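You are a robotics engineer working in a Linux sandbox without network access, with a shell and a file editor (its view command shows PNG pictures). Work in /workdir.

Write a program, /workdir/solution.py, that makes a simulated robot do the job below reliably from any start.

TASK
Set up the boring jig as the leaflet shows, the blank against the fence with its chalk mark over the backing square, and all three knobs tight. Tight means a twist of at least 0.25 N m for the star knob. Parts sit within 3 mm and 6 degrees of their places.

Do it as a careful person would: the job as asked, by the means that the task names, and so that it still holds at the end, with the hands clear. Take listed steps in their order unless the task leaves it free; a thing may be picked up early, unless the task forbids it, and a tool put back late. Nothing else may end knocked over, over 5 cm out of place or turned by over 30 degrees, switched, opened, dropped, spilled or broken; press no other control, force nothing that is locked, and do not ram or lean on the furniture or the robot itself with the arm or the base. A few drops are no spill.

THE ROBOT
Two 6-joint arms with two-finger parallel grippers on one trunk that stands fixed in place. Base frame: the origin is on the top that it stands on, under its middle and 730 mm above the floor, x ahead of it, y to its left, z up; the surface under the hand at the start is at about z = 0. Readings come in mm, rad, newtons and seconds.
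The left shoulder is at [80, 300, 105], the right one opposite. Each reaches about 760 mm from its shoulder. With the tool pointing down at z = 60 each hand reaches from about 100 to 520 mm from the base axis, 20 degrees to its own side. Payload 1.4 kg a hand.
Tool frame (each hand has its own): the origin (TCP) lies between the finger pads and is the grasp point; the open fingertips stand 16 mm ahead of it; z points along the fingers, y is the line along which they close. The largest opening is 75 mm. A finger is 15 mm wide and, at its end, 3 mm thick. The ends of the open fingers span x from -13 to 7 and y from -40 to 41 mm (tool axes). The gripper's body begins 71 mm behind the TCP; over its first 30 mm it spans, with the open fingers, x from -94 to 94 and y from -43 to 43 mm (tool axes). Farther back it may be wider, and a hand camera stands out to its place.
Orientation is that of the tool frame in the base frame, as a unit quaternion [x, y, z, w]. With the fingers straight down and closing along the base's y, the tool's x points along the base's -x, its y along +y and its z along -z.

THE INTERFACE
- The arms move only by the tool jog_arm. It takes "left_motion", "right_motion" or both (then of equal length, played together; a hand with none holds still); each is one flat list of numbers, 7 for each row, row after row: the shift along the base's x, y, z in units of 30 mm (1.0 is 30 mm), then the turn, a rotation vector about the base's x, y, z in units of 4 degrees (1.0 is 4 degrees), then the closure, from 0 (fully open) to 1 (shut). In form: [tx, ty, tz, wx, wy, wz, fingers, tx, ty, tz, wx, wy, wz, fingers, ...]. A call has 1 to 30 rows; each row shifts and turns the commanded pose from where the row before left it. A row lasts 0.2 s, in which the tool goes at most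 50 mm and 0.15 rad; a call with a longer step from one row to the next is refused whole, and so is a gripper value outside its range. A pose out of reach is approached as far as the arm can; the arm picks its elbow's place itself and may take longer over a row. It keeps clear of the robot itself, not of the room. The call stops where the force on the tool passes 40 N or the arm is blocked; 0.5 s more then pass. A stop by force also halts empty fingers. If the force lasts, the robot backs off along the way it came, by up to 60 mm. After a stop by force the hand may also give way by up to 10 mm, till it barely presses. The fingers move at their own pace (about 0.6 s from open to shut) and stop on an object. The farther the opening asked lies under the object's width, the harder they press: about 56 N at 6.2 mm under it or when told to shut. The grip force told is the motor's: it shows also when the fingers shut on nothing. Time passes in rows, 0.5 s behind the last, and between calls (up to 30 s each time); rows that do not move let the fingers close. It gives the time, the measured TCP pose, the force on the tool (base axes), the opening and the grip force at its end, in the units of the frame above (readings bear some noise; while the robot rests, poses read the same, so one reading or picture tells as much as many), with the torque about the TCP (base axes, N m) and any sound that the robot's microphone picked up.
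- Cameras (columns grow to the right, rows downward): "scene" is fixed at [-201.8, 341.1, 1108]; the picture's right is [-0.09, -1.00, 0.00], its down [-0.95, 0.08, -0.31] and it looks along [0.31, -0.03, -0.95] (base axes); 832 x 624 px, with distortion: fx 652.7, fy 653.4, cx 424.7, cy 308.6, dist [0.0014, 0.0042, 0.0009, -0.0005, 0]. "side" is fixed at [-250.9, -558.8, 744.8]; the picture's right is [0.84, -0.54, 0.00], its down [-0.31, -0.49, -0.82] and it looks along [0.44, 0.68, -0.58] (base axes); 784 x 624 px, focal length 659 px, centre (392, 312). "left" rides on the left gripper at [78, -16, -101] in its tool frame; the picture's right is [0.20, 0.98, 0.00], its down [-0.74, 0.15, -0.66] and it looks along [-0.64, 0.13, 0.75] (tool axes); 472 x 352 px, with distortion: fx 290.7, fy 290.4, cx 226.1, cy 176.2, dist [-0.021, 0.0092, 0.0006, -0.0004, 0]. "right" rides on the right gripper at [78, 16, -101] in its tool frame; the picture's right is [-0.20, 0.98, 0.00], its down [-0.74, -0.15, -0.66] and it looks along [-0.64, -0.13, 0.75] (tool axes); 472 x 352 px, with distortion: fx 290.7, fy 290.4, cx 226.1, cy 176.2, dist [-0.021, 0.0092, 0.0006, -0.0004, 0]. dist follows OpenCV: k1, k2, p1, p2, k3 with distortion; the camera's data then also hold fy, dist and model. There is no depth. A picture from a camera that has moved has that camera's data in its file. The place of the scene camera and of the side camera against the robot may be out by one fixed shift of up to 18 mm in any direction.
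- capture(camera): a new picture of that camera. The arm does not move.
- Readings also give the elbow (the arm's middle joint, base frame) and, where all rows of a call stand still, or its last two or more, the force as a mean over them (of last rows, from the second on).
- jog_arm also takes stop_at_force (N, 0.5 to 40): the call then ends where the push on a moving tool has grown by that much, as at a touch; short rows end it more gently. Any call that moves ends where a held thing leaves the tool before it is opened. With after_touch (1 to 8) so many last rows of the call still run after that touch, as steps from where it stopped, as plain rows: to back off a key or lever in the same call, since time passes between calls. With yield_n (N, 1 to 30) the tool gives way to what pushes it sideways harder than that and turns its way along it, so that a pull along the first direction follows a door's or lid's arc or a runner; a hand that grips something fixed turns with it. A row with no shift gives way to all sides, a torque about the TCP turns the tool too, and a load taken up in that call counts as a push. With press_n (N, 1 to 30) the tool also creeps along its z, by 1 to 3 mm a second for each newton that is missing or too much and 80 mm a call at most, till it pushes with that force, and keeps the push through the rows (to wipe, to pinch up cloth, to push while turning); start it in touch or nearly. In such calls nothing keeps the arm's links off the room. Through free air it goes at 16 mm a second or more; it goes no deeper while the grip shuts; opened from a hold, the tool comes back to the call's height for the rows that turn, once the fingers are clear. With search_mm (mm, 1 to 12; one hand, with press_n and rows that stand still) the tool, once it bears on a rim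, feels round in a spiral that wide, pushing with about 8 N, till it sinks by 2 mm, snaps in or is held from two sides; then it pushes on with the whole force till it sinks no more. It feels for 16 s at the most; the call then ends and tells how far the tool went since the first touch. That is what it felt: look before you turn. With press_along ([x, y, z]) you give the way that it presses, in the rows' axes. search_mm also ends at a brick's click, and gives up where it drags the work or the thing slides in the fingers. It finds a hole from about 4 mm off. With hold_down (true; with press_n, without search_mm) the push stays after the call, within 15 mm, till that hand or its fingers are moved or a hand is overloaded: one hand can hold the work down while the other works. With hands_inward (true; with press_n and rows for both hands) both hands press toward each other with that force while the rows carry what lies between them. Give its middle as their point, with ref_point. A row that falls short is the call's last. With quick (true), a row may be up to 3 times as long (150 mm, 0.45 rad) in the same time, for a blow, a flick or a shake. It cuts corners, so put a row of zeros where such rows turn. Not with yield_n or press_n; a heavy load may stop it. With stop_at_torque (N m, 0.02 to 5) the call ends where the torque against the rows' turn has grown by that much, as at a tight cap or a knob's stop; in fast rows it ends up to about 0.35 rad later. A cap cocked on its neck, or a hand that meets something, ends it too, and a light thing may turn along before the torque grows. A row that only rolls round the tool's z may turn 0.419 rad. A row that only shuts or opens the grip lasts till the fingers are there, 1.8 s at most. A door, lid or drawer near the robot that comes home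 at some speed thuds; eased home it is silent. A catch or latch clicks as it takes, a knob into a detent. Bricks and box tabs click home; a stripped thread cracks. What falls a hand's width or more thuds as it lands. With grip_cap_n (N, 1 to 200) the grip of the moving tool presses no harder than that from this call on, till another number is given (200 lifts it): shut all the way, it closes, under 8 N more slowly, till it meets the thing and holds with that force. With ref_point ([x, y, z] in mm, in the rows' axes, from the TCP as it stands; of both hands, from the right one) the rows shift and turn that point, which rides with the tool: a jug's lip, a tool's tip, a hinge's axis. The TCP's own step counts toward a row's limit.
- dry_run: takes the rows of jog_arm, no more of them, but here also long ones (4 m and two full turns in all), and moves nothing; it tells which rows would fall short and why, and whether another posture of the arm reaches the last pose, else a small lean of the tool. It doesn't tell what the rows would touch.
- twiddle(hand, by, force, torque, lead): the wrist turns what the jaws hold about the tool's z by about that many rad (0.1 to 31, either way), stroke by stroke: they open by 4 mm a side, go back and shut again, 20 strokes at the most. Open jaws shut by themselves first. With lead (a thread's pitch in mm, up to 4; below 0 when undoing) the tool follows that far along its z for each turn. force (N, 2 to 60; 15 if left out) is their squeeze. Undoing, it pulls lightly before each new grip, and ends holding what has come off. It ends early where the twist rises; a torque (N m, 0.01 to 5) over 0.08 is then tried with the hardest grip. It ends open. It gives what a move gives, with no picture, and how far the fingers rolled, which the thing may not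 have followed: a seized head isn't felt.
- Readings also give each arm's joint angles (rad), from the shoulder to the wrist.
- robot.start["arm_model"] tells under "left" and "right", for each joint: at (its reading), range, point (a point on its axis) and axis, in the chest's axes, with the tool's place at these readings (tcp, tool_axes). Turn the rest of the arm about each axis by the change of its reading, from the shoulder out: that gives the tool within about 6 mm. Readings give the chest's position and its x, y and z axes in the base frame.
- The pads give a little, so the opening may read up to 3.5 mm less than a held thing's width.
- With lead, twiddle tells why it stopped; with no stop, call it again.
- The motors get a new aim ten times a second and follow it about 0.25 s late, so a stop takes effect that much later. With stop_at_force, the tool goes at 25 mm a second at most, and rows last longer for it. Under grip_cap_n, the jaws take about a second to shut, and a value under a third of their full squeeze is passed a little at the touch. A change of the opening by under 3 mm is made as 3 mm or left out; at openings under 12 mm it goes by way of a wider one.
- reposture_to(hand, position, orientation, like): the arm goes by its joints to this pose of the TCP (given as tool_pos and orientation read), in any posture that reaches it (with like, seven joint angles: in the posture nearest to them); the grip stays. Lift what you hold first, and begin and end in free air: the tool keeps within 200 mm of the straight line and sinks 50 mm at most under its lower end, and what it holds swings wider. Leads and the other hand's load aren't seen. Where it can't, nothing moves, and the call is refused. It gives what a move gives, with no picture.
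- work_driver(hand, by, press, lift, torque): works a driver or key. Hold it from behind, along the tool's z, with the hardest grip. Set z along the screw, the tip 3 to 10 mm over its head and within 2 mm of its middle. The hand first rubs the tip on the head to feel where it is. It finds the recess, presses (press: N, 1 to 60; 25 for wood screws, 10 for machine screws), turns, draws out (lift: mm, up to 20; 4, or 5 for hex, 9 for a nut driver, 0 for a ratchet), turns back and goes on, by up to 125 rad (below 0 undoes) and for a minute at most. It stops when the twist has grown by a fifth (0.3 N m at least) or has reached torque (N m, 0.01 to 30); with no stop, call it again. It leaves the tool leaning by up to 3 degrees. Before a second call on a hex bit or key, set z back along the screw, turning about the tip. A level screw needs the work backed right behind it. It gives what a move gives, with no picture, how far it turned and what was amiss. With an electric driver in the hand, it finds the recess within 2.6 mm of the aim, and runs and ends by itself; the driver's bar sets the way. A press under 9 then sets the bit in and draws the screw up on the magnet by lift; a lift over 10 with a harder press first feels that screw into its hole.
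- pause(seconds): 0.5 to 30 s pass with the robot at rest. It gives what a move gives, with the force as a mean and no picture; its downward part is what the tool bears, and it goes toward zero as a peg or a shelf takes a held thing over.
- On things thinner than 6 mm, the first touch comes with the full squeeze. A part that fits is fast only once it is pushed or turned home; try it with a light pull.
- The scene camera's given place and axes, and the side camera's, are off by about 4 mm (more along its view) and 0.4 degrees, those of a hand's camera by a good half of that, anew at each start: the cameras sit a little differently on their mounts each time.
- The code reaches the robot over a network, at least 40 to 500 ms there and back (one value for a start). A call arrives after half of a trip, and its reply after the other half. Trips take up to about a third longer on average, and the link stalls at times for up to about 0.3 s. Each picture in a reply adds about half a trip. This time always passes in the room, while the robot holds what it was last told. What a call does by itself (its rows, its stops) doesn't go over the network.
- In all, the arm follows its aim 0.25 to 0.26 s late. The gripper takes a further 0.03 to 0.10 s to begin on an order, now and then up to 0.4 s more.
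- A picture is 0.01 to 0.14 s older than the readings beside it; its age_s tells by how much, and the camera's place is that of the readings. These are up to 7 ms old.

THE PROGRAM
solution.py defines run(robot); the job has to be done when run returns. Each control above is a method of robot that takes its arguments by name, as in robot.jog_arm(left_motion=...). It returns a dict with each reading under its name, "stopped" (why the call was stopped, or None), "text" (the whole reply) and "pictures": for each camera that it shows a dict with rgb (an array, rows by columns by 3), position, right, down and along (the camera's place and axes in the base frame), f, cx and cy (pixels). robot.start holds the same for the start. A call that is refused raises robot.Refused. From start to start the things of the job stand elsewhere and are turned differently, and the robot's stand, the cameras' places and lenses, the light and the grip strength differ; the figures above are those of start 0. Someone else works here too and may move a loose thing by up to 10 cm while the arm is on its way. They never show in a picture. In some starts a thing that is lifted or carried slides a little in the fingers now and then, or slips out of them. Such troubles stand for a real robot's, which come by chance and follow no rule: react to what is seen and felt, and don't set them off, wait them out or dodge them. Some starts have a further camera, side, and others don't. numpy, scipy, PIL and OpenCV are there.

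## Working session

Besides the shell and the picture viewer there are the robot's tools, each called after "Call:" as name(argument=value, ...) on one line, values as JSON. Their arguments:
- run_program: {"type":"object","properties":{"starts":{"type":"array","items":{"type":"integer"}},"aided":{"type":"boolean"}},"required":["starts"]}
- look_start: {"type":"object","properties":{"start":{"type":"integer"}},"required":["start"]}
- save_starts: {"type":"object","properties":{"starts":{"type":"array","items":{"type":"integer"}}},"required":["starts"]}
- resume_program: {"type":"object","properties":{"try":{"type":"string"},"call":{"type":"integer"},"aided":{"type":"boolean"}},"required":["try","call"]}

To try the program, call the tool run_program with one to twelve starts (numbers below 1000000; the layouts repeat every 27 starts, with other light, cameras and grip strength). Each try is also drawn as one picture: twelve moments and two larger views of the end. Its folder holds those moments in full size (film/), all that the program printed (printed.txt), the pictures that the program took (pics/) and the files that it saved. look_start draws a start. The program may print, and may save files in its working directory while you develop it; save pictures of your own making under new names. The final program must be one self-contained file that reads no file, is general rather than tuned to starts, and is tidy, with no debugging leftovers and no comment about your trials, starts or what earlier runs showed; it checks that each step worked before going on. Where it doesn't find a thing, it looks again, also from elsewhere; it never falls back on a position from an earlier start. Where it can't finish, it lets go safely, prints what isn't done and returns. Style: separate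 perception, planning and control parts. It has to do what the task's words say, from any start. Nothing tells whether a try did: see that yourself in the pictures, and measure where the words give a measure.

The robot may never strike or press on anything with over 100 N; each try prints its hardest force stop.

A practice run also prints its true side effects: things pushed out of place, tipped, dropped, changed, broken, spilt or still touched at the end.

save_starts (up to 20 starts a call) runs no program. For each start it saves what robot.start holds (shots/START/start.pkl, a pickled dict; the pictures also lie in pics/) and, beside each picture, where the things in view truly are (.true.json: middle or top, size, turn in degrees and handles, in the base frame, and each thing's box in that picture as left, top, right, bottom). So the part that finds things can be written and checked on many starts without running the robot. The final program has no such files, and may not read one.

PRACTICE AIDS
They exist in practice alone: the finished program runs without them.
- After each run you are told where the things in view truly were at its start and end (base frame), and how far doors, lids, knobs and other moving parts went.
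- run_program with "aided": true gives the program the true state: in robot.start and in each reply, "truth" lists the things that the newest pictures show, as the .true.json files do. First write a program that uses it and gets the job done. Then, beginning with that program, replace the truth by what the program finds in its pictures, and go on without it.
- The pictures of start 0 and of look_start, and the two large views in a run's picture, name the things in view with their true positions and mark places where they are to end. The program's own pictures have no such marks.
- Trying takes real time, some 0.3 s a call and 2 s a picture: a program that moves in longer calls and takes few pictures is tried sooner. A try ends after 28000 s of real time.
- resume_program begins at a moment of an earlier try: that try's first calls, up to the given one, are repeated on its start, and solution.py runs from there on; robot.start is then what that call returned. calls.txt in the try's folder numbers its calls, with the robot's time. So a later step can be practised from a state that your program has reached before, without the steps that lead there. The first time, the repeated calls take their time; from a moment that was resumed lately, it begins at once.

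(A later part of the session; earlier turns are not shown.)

View /workdir/v/a.png

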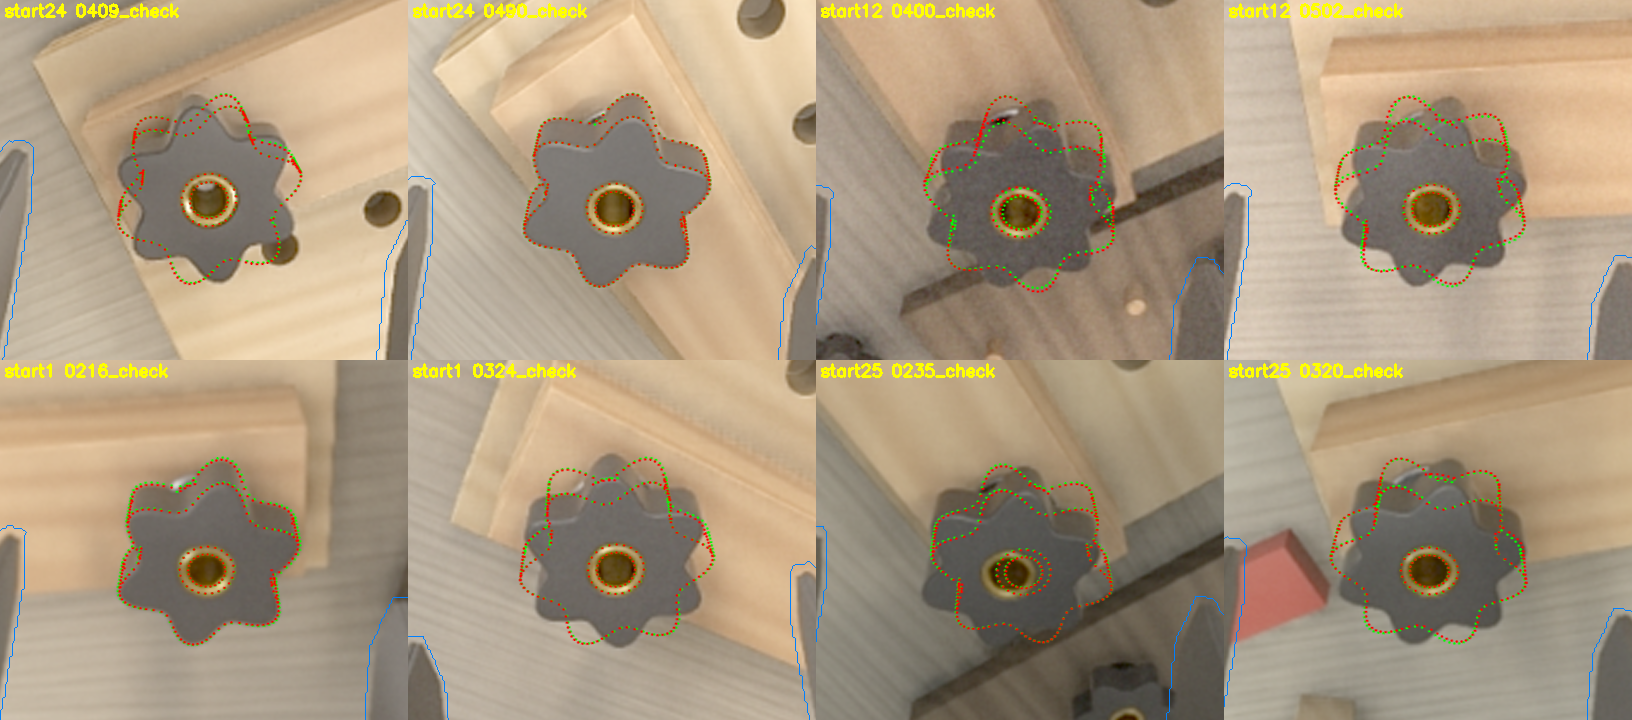

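```bash
cd /workdir; wc -l src/*.py; ls
```

```text
    14 src/0_head.py
   143 src/1_geometry.py
   112 src/2_robot.py
   184 src/3_things.py
   176 src/4_vision.py
   187 src/5_search.py
   108 src/6_calibration.py
   263 src/7_eyes.py
   406 src/8_planning.py
   152 src/9_arm.py
   360 src/A_skills.py
   114 src/B_job.py
  2219 total
build.py
cal1.pkl
cal1.py
cal2.pkl
cal2.py
cal3.py
cal4.py
col1.py
det_scene_0.pkl
det_scene_20.pkl
dev_tail.py
dim.pkl
ed.py
fin1.py
fin2.py
fn.sh
gr1.py
kin.py
m.py
mont.py
o1.txt
o2.txt
pics
runs
shots
sol.py
solution.py
src
start0
t1.py
t_b.py
t_cal.py
t_col.py
t_det.py
t_det2.py
t_dim.py
t_dim2.py
t_dry.py
t_dry2.py
t_edge.py
t_fine.py
t_h.py
t_leaf.py
t_nb.py
t_o.py
t_plan.py
t_q.py
t_rob.py
t_s.py
t_scene.py
t_st.py
t_sv.py
t_tri.py
t_v.py
t_w.py
t_w2.py
t_w3.py
t_z.py
t_z2.py
top.txt
v
vis.py
x1.py
x2.py
x3.py
x4.py
x5.py
```

```bash
cd /workdir; cat src/1_geometry.py src/2_robot.py src/3_things.py
```

```text
# ======================================================================================
# Geometry
# ======================================================================================

DEG = np.pi / 180
UP = np.array([0., 0., 1.])


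def rot_x(angle):
    c, s = np.cos(angle), np.sin(angle)
    return np.array([[1, 0, 0], [0, c, -s], [0, s, c]])


def rot_y(angle):
    c, s = np.cos(angle), np.sin(angle)
    return np.array([[c, 0, s], [0, 1, 0], [-s, 0, c]])


def rot_z(angle):
    c, s = np.cos(angle), np.sin(angle)
    return np.array([[c, -s, 0], [s, c, 0], [0, 0, 1]])


def turn(vector):
    """The rotation matrix of a rotation vector."""
    return Rotation.from_rotvec(vector).as_matrix()


def turn_of(R):
    """The rotation vector of a rotation matrix."""
    return Rotation.from_matrix(R).as_rotvec()


def pose(R=None, at=(0, 0, 0)):
    T = np.eye(4)
    if R is not None:
        T[:3, :3] = R
    T[:3, 3] = at
    return T


def inverse(T):
    return pose(T[:3, :3].T, -T[:3, :3].T @ T[:3, 3])


def apply(T, points):
    return np.asarray(points) @ T[:3, :3].T + T[:3, 3]


def shifted(T, shift):
    return pose(T[:3, :3], T[:3, 3] + shift)


def nudged(T, step):
    """T turned about its own origin by step[:3], then shifted by step[3:], both in the outer axes."""
    return pose(turn(step[:3]) @ T[:3, :3], T[:3, 3] + step[3:])


def swung(T, centre, angle):
    """T turned about the upright through a point."""
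    return pose(rot_z(angle) @ T[:3, :3], centre + rot_z(angle) @ (T[:3, 3] - centre))


def difference(T, origin):
    """The step that nudges origin into T."""
    return np.r_[turn_of(T[:3, :3] @ origin[:3, :3].T), T[:3, 3] - origin[:3, 3]]


def distance(A, B):
    return np.linalg.norm(A[:3, 3] - B[:3, 3])


def unit(vector):
    return vector / (np.linalg.norm(vector, axis=-1, keepdims=True) + 1e-12)


def angle_between(a, b):
    return np.arccos(np.clip(unit(a) @ unit(b), -1, 1))


def aligning(a, b):
    """The least rotation that takes direction a to direction b."""
    return turn(unit(np.cross(a, b)) * angle_between(a, b))


def rectangle(length, width, at=(0, 0)):
    return np.array([(-1, -1), (1, -1), (1, 1), (-1, 1)]) * (length / 2, width / 2) + at


def circle(radius, at=(0, 0), sides=24):
    angles = np.arange(sides) * 2 * np.pi / sides
    return np.c_[np.cos(angles), np.sin(angles)] * radius + at


def raised(outline, z):
    return np.c_[outline, np.full(len(outline), z)]


class Solid:
    """A convex body, kept as its corners and the planes of its faces."""

    def __init__(self, corners, planes=None):
        self.corners = np.asarray(corners, float)
        if planes is None:
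            planes = np.unique(ConvexHull(self.corners).equations.round(5), axis=0)
        self.planes = planes
        self.low, self.high = self.corners.min(0), self.corners.max(0)

    @classmethod
    def prism(cls, outline, bottom, top):
        return cls(np.vstack([raised(outline, bottom), raised(outline, top)]))

    @classmethod
    def box(cls, xs, ys, zs):
        return cls(list(itertools.product(xs, ys, zs)))

    def moved(self, T):
        normals = self.planes[:, :3] @ T[:3, :3].T
        return Solid(apply(T, self.corners), np.c_[normals, self.planes[:, 3] - normals @ T[:3, 3]])

    def gap(self, points):
        """A lower bound of each point's distance from the body; negative inside."""
        return (points @ self.planes[:, :3].T + self.planes[:, 3]).max(-1)

    def hides(self, eye, points, skin=0.4):
        """Whether the sight line from the eye to each point passes through the body, less a thin skin."""
        start = self.planes[:, :3] @ eye + self.planes[:, 3] + skin
        rate = (points - eye) @ self.planes[:, :3].T
        crossing = -start / np.where(np.abs(rate) < 1e-9, 1e-9, rate)
        enter = np.where(rate < 0, crossing, 0).max(1)
        leave = np.where(rate >= 0, crossing, 1).min(1)
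        return np.maximum(enter, 0) < np.minimum(leave, 1)

    def surface(self, spacing):
        """Points spread over the body's faces."""
        points = []
        for a, b, c in self.corners[ConvexHull(self.corners).simplices]:
            n = int(max(np.linalg.norm([b - a, c - a, c - b], axis=1)) / spacing * 2) + 1
            i, j = np.triu_indices(n + 1)
            points.append(a + np.outer(i, b - a) / n + np.outer(n - j, c - a) / n)
        points = np.vstack(points)
        keep = np.unique(np.round(points / spacing), axis=0, return_index=True)[1]
        return np.vstack([self.corners, points[keep]])
# ======================================================================================
# Models: the robot
# ======================================================================================

SIDES = {"left": 1, "right": -1}
JOINT_LOW = np.array([-2.583, -1.535, 0.035, -1.535, 0.035, -2.059])
JOINT_HIGH = np.array([3.019, 2.059, 3.054, 1.535, 3.106, 2.059])
UPPER_ARM, FOREARM, WRIST, FLANGE = 264, np.array([-60, 0, 245]), 74, np.array([44, 0, 166.3])
FULL_OPENING = 75.0
TOOL_DOWN = np.diag([-1., 1., -1.])


def shoulder(sign):
    return np.array([60., 300. * sign, 105.])


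def link_frames(q, sign):
    """The frames of an arm's six links and, last, of its tool."""
    steps = (pose(rot_z(-sign * q[0]), shoulder(sign)), pose(rot_y(q[1]), (20, 0, 0)),
             pose(rot_y(q[2]), (0, 0, UPPER_ARM)), pose(rot_y(q[3]), FOREARM),
             pose(rot_x(-sign * (q[4] - np.pi / 2)), (0, 0, WRIST)), pose(rot_z(-sign * q[5])),
             pose(at=FLANGE))
    return list(itertools.accumulate(steps, np.matmul))


def position_slopes(q, sign):
    """How the tool's position changes with each joint angle, as a 3 x 6 matrix."""
    at = link_frames(q, sign)[6][:3, 3]
    return np.array([(link_frames(q + 1e-5 * step, sign)[6][:3, 3] - at) / 1e-5 for step in np.eye(6)]).T


def solve_joints(T, sign):
    """The joint angles that put the tool at T with the elbow up, or None."""
    R = T[:3, :3]
    wrist = T[:3, 3] - R @ FLANGE - shoulder(sign)
    swing = np.arctan2(wrist[1], wrist[0])
    local = rot_z(-swing) @ R
    pitch = np.arctan2(local[0, 2], local[2, 2]) % (2 * np.pi)
    lean = -np.arcsin(np.clip(local[1, 2], -1, 1))
    rest = rot_x(-lean) @ rot_y(-pitch) @ local
    out = np.hypot(wrist[0], wrist[1]) - 20 - WRIST * np.sin(pitch)
    height = wrist[2] - WRIST * np.cos(pitch)
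    forearm = np.hypot(FOREARM[0], FOREARM[2])
    cosine = (out ** 2 + height ** 2 - UPPER_ARM ** 2 - forearm ** 2) / (2 * UPPER_ARM * forearm)
    if abs(cosine) >= 1:
        return None
    bend = np.arccos(cosine)
    lift = np.arctan2(out, height) - np.arctan2(forearm * np.sin(bend), UPPER_ARM + forearm * cosine)
    elbow = bend + np.arctan2(-FOREARM[0], FOREARM[2])
    roll = np.arctan2(rest[1, 0], rest[0, 0])
    return np.array([-sign * swing, lift, elbow, pitch - lift - elbow, np.pi / 2 - sign * lean, -sign * roll])


def joint_room(q):
    """How far the joints are from their nearest limit."""
    return -1. if q is None else min((q - JOINT_LOW).min(), (JOINT_HIGH - q).min())


def finger_section(z, back, thick_front, thick_back):
    return [(7, 0, z), (7, thick_front, z), (back, 0, z), (back, thick_back, z)]


FINGER_SECTIONS = (finger_section(16.4, -5.6, 2.7, 2.2), finger_section(-11.2, -28.5, 7.5, 3.5),
                   finger_section(-50.7, -63, 24, 8), finger_section(-72, -85, 24, 10))
FINGER_PIECES = {
    side: [Solid(np.array(a + b) * (1, side, 1)) for a, b in zip(FINGER_SECTIONS, FINGER_SECTIONS[1:])]
    for side in (1, -1)}
FINGER_POINTS = np.vstack([piece.surface(step) for piece, step in zip(FINGER_PIECES[1], (4, 7, 12))])
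PALM = Solid.box((-94, 9), (-62, 62), (-101, -66))
PALM_POINTS = PALM.surface(20)


def finger_solids(opening):
    return [piece.moved(pose(at=(0, side * opening / 2, 0))) for side in (1, -1) for piece in FINGER_PIECES[side]]


def finger_points(opening):
    points = FINGER_POINTS + (0, opening / 2, 0)
    return np.vstack([points, points * (1, -1, 1)])


def balls(a, b, radius):
    count = int(np.linalg.norm(np.subtract(b, a)) / (0.7 * radius)) + 2
    return np.c_[np.linspace(a, b, count), np.full(count, radius)]


def link_balls(sign):
    """Balls (x, y, z, radius) that cover the links and the hand's camera, by the index of their frame."""
    camera = (88, -16 * sign, -120)
    return {1: balls((0, 0, 60), (0, 0, UPPER_ARM), 42),
            2: np.vstack([balls((0, 0, 0), (-60, 0, 50), 55), balls((-60, 0, 70), FOREARM, 42)]),
            3: balls((0, 0, 40), (-55, 0, 70), 48),
            6: np.vstack([balls((-44, 0, -166), (-44, 0, -115), 40), balls(camera, camera, 26),
                          balls(camera, (-20, 0, -130), 14)])}


LINK_BALLS = {sign: link_balls(sign) for sign in SIDES.values()}


def arm_balls(frames, sign):
    """The balls of an arm whose links lie at the given frames."""
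    return np.vstack([np.c_[apply(frames[i], b[:, :3]), b[:, 3]] for i, b in LINK_BALLS[sign].items()])


MAST = [Solid.prism(circle(53, sides=12), 0, 60), Solid.prism(circle(42, sides=12), 60, 115),
        Solid(np.vstack([raised(circle(26, (-5, 0), 8), 115), raised(circle(26, (-162, 0), 8), 556)])),
        Solid.prism(circle(26, (-162, 0), 8), 556, 700), Solid.box((-165, -85), (-68, 68), (640, 735))]
STAND = MAST + [solid for sign in SIDES.values() for solid in (
    Solid.prism(circle(45, shoulder(sign)[:2], 12), 0, 150), Solid.prism(rectangle(76, 204, shoulder(sign)[:2]), 0, 8))]
# About here the robot's own guard stops a hand that nears the foot of an arm.
GUARDED = [solid for sign in SIDES.values() for solid in (
    Solid.prism(circle(55, shoulder(sign)[:2], 12), 0, 150), Solid.prism(rectangle(76, 224, shoulder(sign)[:2]), 0, 60))]
# ======================================================================================
# Models: the jig and its parts
# ======================================================================================

def line_edges(a, b, spacing=1.5):
    """Samples (point, direction) along a straight edge."""
    a, b = np.asarray(a, float), np.asarray(b, float)
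    count = max(1, round(np.linalg.norm(b - a) / spacing))
    along = (np.arange(count)[:, None] + 0.5) / count
    return np.hstack([a + along * (b - a), np.tile(unit(b - a), (count, 1))])


def loop_edges(outline, z):
    points = raised(outline, z)
    return np.vstack([line_edges(a, b) for a, b in zip(points, np.roll(points, -1, 0))])


class Shape:
    """A rigid shape: prisms along z, with marks on them whose edges show in a picture."""

    def __init__(self, prisms, marks=(), solids=None):
        self.prisms = prisms
        self.solids = solids or [Solid.prism(*prism) for prism in prisms]
        rims = [loop_edges(outline, z) for outline, *heights in prisms for z in heights]
        self.fixed_edges = np.vstack(rims + list(marks))
        self.corners = np.vstack([solid.corners for solid in self.solids] or [self.fixed_edges[:, :3]])
        self.radius = np.linalg.norm(self.corners, axis=1).max()

    def edges(self, eye):
        """Edge samples for an eye given in the shape's frame, with the upright edges of its contour."""
        found = [self.fixed_edges]
        for outline, bottom, top in self.prisms:
            sides, sight = np.roll(outline, -1, 0) - outline, eye[:2] - outline
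            facing = sides[:, 1] * sight[:, 0] > sides[:, 0] * sight[:, 1]
            shown = np.ones(4, bool) if len(outline) == 4 else facing != np.roll(facing, 1)
            found += [line_edges((*p, bottom), (*p, top)) for p in outline[shown]]
        return np.vstack(found)


def block(length, width, height, marks=()):
    return Shape([(rectangle(length, width), -height / 2, height / 2)], marks)


def bore(radius, height, at=(0, 0)):
    return [loop_edges(circle(radius, at), z) for z in (-height / 2, height / 2)]


def washer():
    """Its side mirrors the surroundings, so only the edges of its top count."""
    return Shape([], [loop_edges(circle(r), 1.5) for r in (12.1, 4.35)], [Solid.prism(circle(12), -1.5, 1.5)])


def star_knob():
    angles = np.arange(60) * 6 * DEG
    lobes = np.abs(np.cos(3 * angles)) ** 2.14
    outline = np.c_[np.cos(angles), np.sin(angles)] * (15 + 6 * lobes)[:, None]
    arms = [outline[(np.r_[-3:4, 27:34] + 10 * k) % 60] for k in range(3)]
    hub = (circle(10), -12, 0)
    solids = [Solid.prism(part, 0, 12) for part in arms + [circle(15)]] + [Solid.prism(*hub)]
    return Shape([(outline, 0, 12), hub], bore(4.2, 24) + bore(6.1, 24), solids)


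BASE_HEIGHT, BASE_FEET = 38, 2
POCKET, HEEL_POCKET, CLAMP_STUD = (-30, 10), (35, -69), (35, -35)
FENCE_STUDS = ((-115, 53.4), (115, 53.4))
INNER_HOLES, OUTER_HOLES = ((-70.7, 10), (80.7, 10)), ((-105, 10), (115, 10))
STUD_TOPS = {FENCE_STUDS[0]: 40, FENCE_STUDS[1]: 40, CLAMP_STUD: 43}
MARK_OFFSET = -35.9
FINGER_NOTCHES = [Solid.box(xs, ys, (-BASE_HEIGHT, top)) for xs, ys, top in (
    ((-150, 150), (-90, 90), -12), ((-150, -43), (-90, 90), 0), ((-17, 150), (-90, 90), 0),
    ((-43, -17), (-90, -33), 0), ((-43, -17), (53, 90), 0))]


def jig_base():
    """The base; its frame lies on its top, with the fence's side toward +y."""
    a, b, c = 25.6, 13, 43
    half = np.array([(-a, -a), (-b, -a), (-b, -c), (b, -c), (b, -a), (a, -a)])
    recesses = [np.vstack([half, -half]) + POCKET, rectangle(37.3, 25.4, HEEL_POCKET)]
    recesses += [circle(5.8, hole) for hole in INNER_HOLES + OUTER_HOLES]
    studs = [(circle(4, stud, 16), 0, top) for stud, top in STUD_TOPS.items()]
    return Shape([(rectangle(300, 180), BASE_FEET - BASE_HEIGHT, 0)] + studs, [loop_edges(r, 0) for r in recesses])


@dataclass(eq=False)
class Kind:
    """A kind of thing.

    colour: warmth, tint and lightness (see log_colour), each less that of the bench top.
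    folds: how many turns about z leave it looking the same (0 for a round thing).
    rests: its usual resting poses on a flat top, as (rotation, height of its origin).
    """
    name: str
    shape: Shape
    colour: tuple
    folds: int
    rests: list = field(default_factory=list)

    def __post_init__(self):
        self.rests = [(R, -(self.shape.corners @ R[2]).min()) for R in [np.eye(3)] + self.rests]
        self.points = np.vstack([solid.surface(8) for solid in self.shape.solids if self.shape.radius < 145]
                                or [self.shape.corners])


BASE = Kind("base", jig_base(), (.29, -.09, .12), 1)
SQUARE = Kind("backing square", block(50, 50, 12), (.46, -.06, -.17), 4)
FENCE = Kind("fence", block(280, 40, 30, bore(4.5, 30, (-115, 0)) + bore(4.5, 30, (115, 0))), (.45, -.05, .03), 2)
WASHER = Kind("washer", washer(), (-.11, .045, -.1), 0)
KNOB = Kind("star knob", star_knob(), (0, .04, -1.15), 6, [rot_x(50 * DEG), rot_x(90 * DEG), rot_x(180 * DEG)])
PIN = Kind("stop pin", Shape([(circle(10), -4, 18), (circle(5), -18, -4)]), (-.8, .1, -.4), 0,
           [rot_x(90 * DEG), rot_x(180 * DEG)])
HEEL = Kind("heel block", block(36, 24, 26), (.21, -.07, .25), 2)
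BLANK = Kind("blank", block(130, 46, 22, [loop_edges(circle(r, (MARK_OFFSET, 0), 36), 11) for r in (17.9, 20.1)]),
             (.27, .11, -.55), 1)
BAR = Kind("clamp bar", block(94, 28, 14, bore(4.5, 14)), (.85, .8, -.68), 2)
BOARD = Kind("knob board", block(160, 124, 15), (.23, .01, -.65), 2)
HOLDER = Kind("pin holder", block(90, 40, 20), (.24, .02, -.5), 2)
LEAFLET = Kind("leaflet", block(420, 300, 2, [loop_edges(rectangle(114, 68, (126, -105)), 1)]), (-.05, .01, .35), 1,
               [rot_x(60 * DEG)])
LEAFLET_FOOT, BOARD_TOP, COLLAR_TOP = 7, 15, 23
# About the base's middle: the walls behind and to the left, and the next workplace with its own leaflet.
SURROUNDS = [Solid.box((470, 770), (-1500, 1500), (0, 1500)), Solid.box((-1000, 1500), (535, 835), (0, 1500)),
             Solid.box((-50, 470), (-1500, -464), (0, 42)), Solid.box((235, 470), (-1500, -585), (0, 280))]


@dataclass(eq=False)
class Thing:
    """A thing in the room. Once it is fitted to the jig, seat is its pose in the base's frame."""
    kind: Kind
    T: np.ndarray
    merit: float = 1.
    seat: np.ndarray = None

    def solids(self):
        return [solid.moved(self.T) for solid in self.kind.shape.solids]


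class World:
    """What is known of the bench."""

    def __init__(self):
        self.base = None
        self.things = []
        self.walls = []

    def set_base(self, T):
        if self.base is None:
            self.base = Thing(BASE, T)
            self.things.append(self.base)
            self.walls = [solid.moved(pose(at=(*T[:2, 3], 0))) for solid in SURROUNDS]
        self.base.T = T
        for thing in self.things:
            if thing.seat is not None:
                thing.T = T @ thing.seat

    def loose(self, kind):
        return [thing for thing in self.things if thing.kind is kind and thing.seat is None]

    def forget(self, thing):
        if thing in self.things:
            self.things.remove(thing)

    def forget_within(self, thing):
        """Forgets the smaller loose things that were thought to be where this one is."""
        if thing in self.things and thing.kind is not HOLDER and thing.merit > 0.8:
            self.things = [other for other in self.things if other.seat is not None
                           or other.kind.shape.radius >= thing.kind.shape.radius
                           or thing.solids()[0].gap(other.T[:3, 3]) > -2]

    def solids(self, *left_out):
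        return [solid for thing in self.things if thing not in left_out for solid in thing.solids()]

    def jig(self):
        """The base and the parts that are on it."""
        return [thing for thing in self.things if thing is self.base or thing.seat is not None]

    def fitted(self):
        """The solids of the parts that are on the jig."""
        return [solid for thing in self.things if thing.seat is not None for solid in thing.solids()]

    def floors(self, point, reach=0):
        """The heights of the flat tops at or near a point, the bench last."""
        tops = [BASE_HEIGHT if thing is self.base else BOARD_TOP for thing in self.things
                if thing.kind in (BASE, BOARD) and thing.solids()[0].gap(np.r_[point[:2], 8]) < reach]
        return tops + [0]
```

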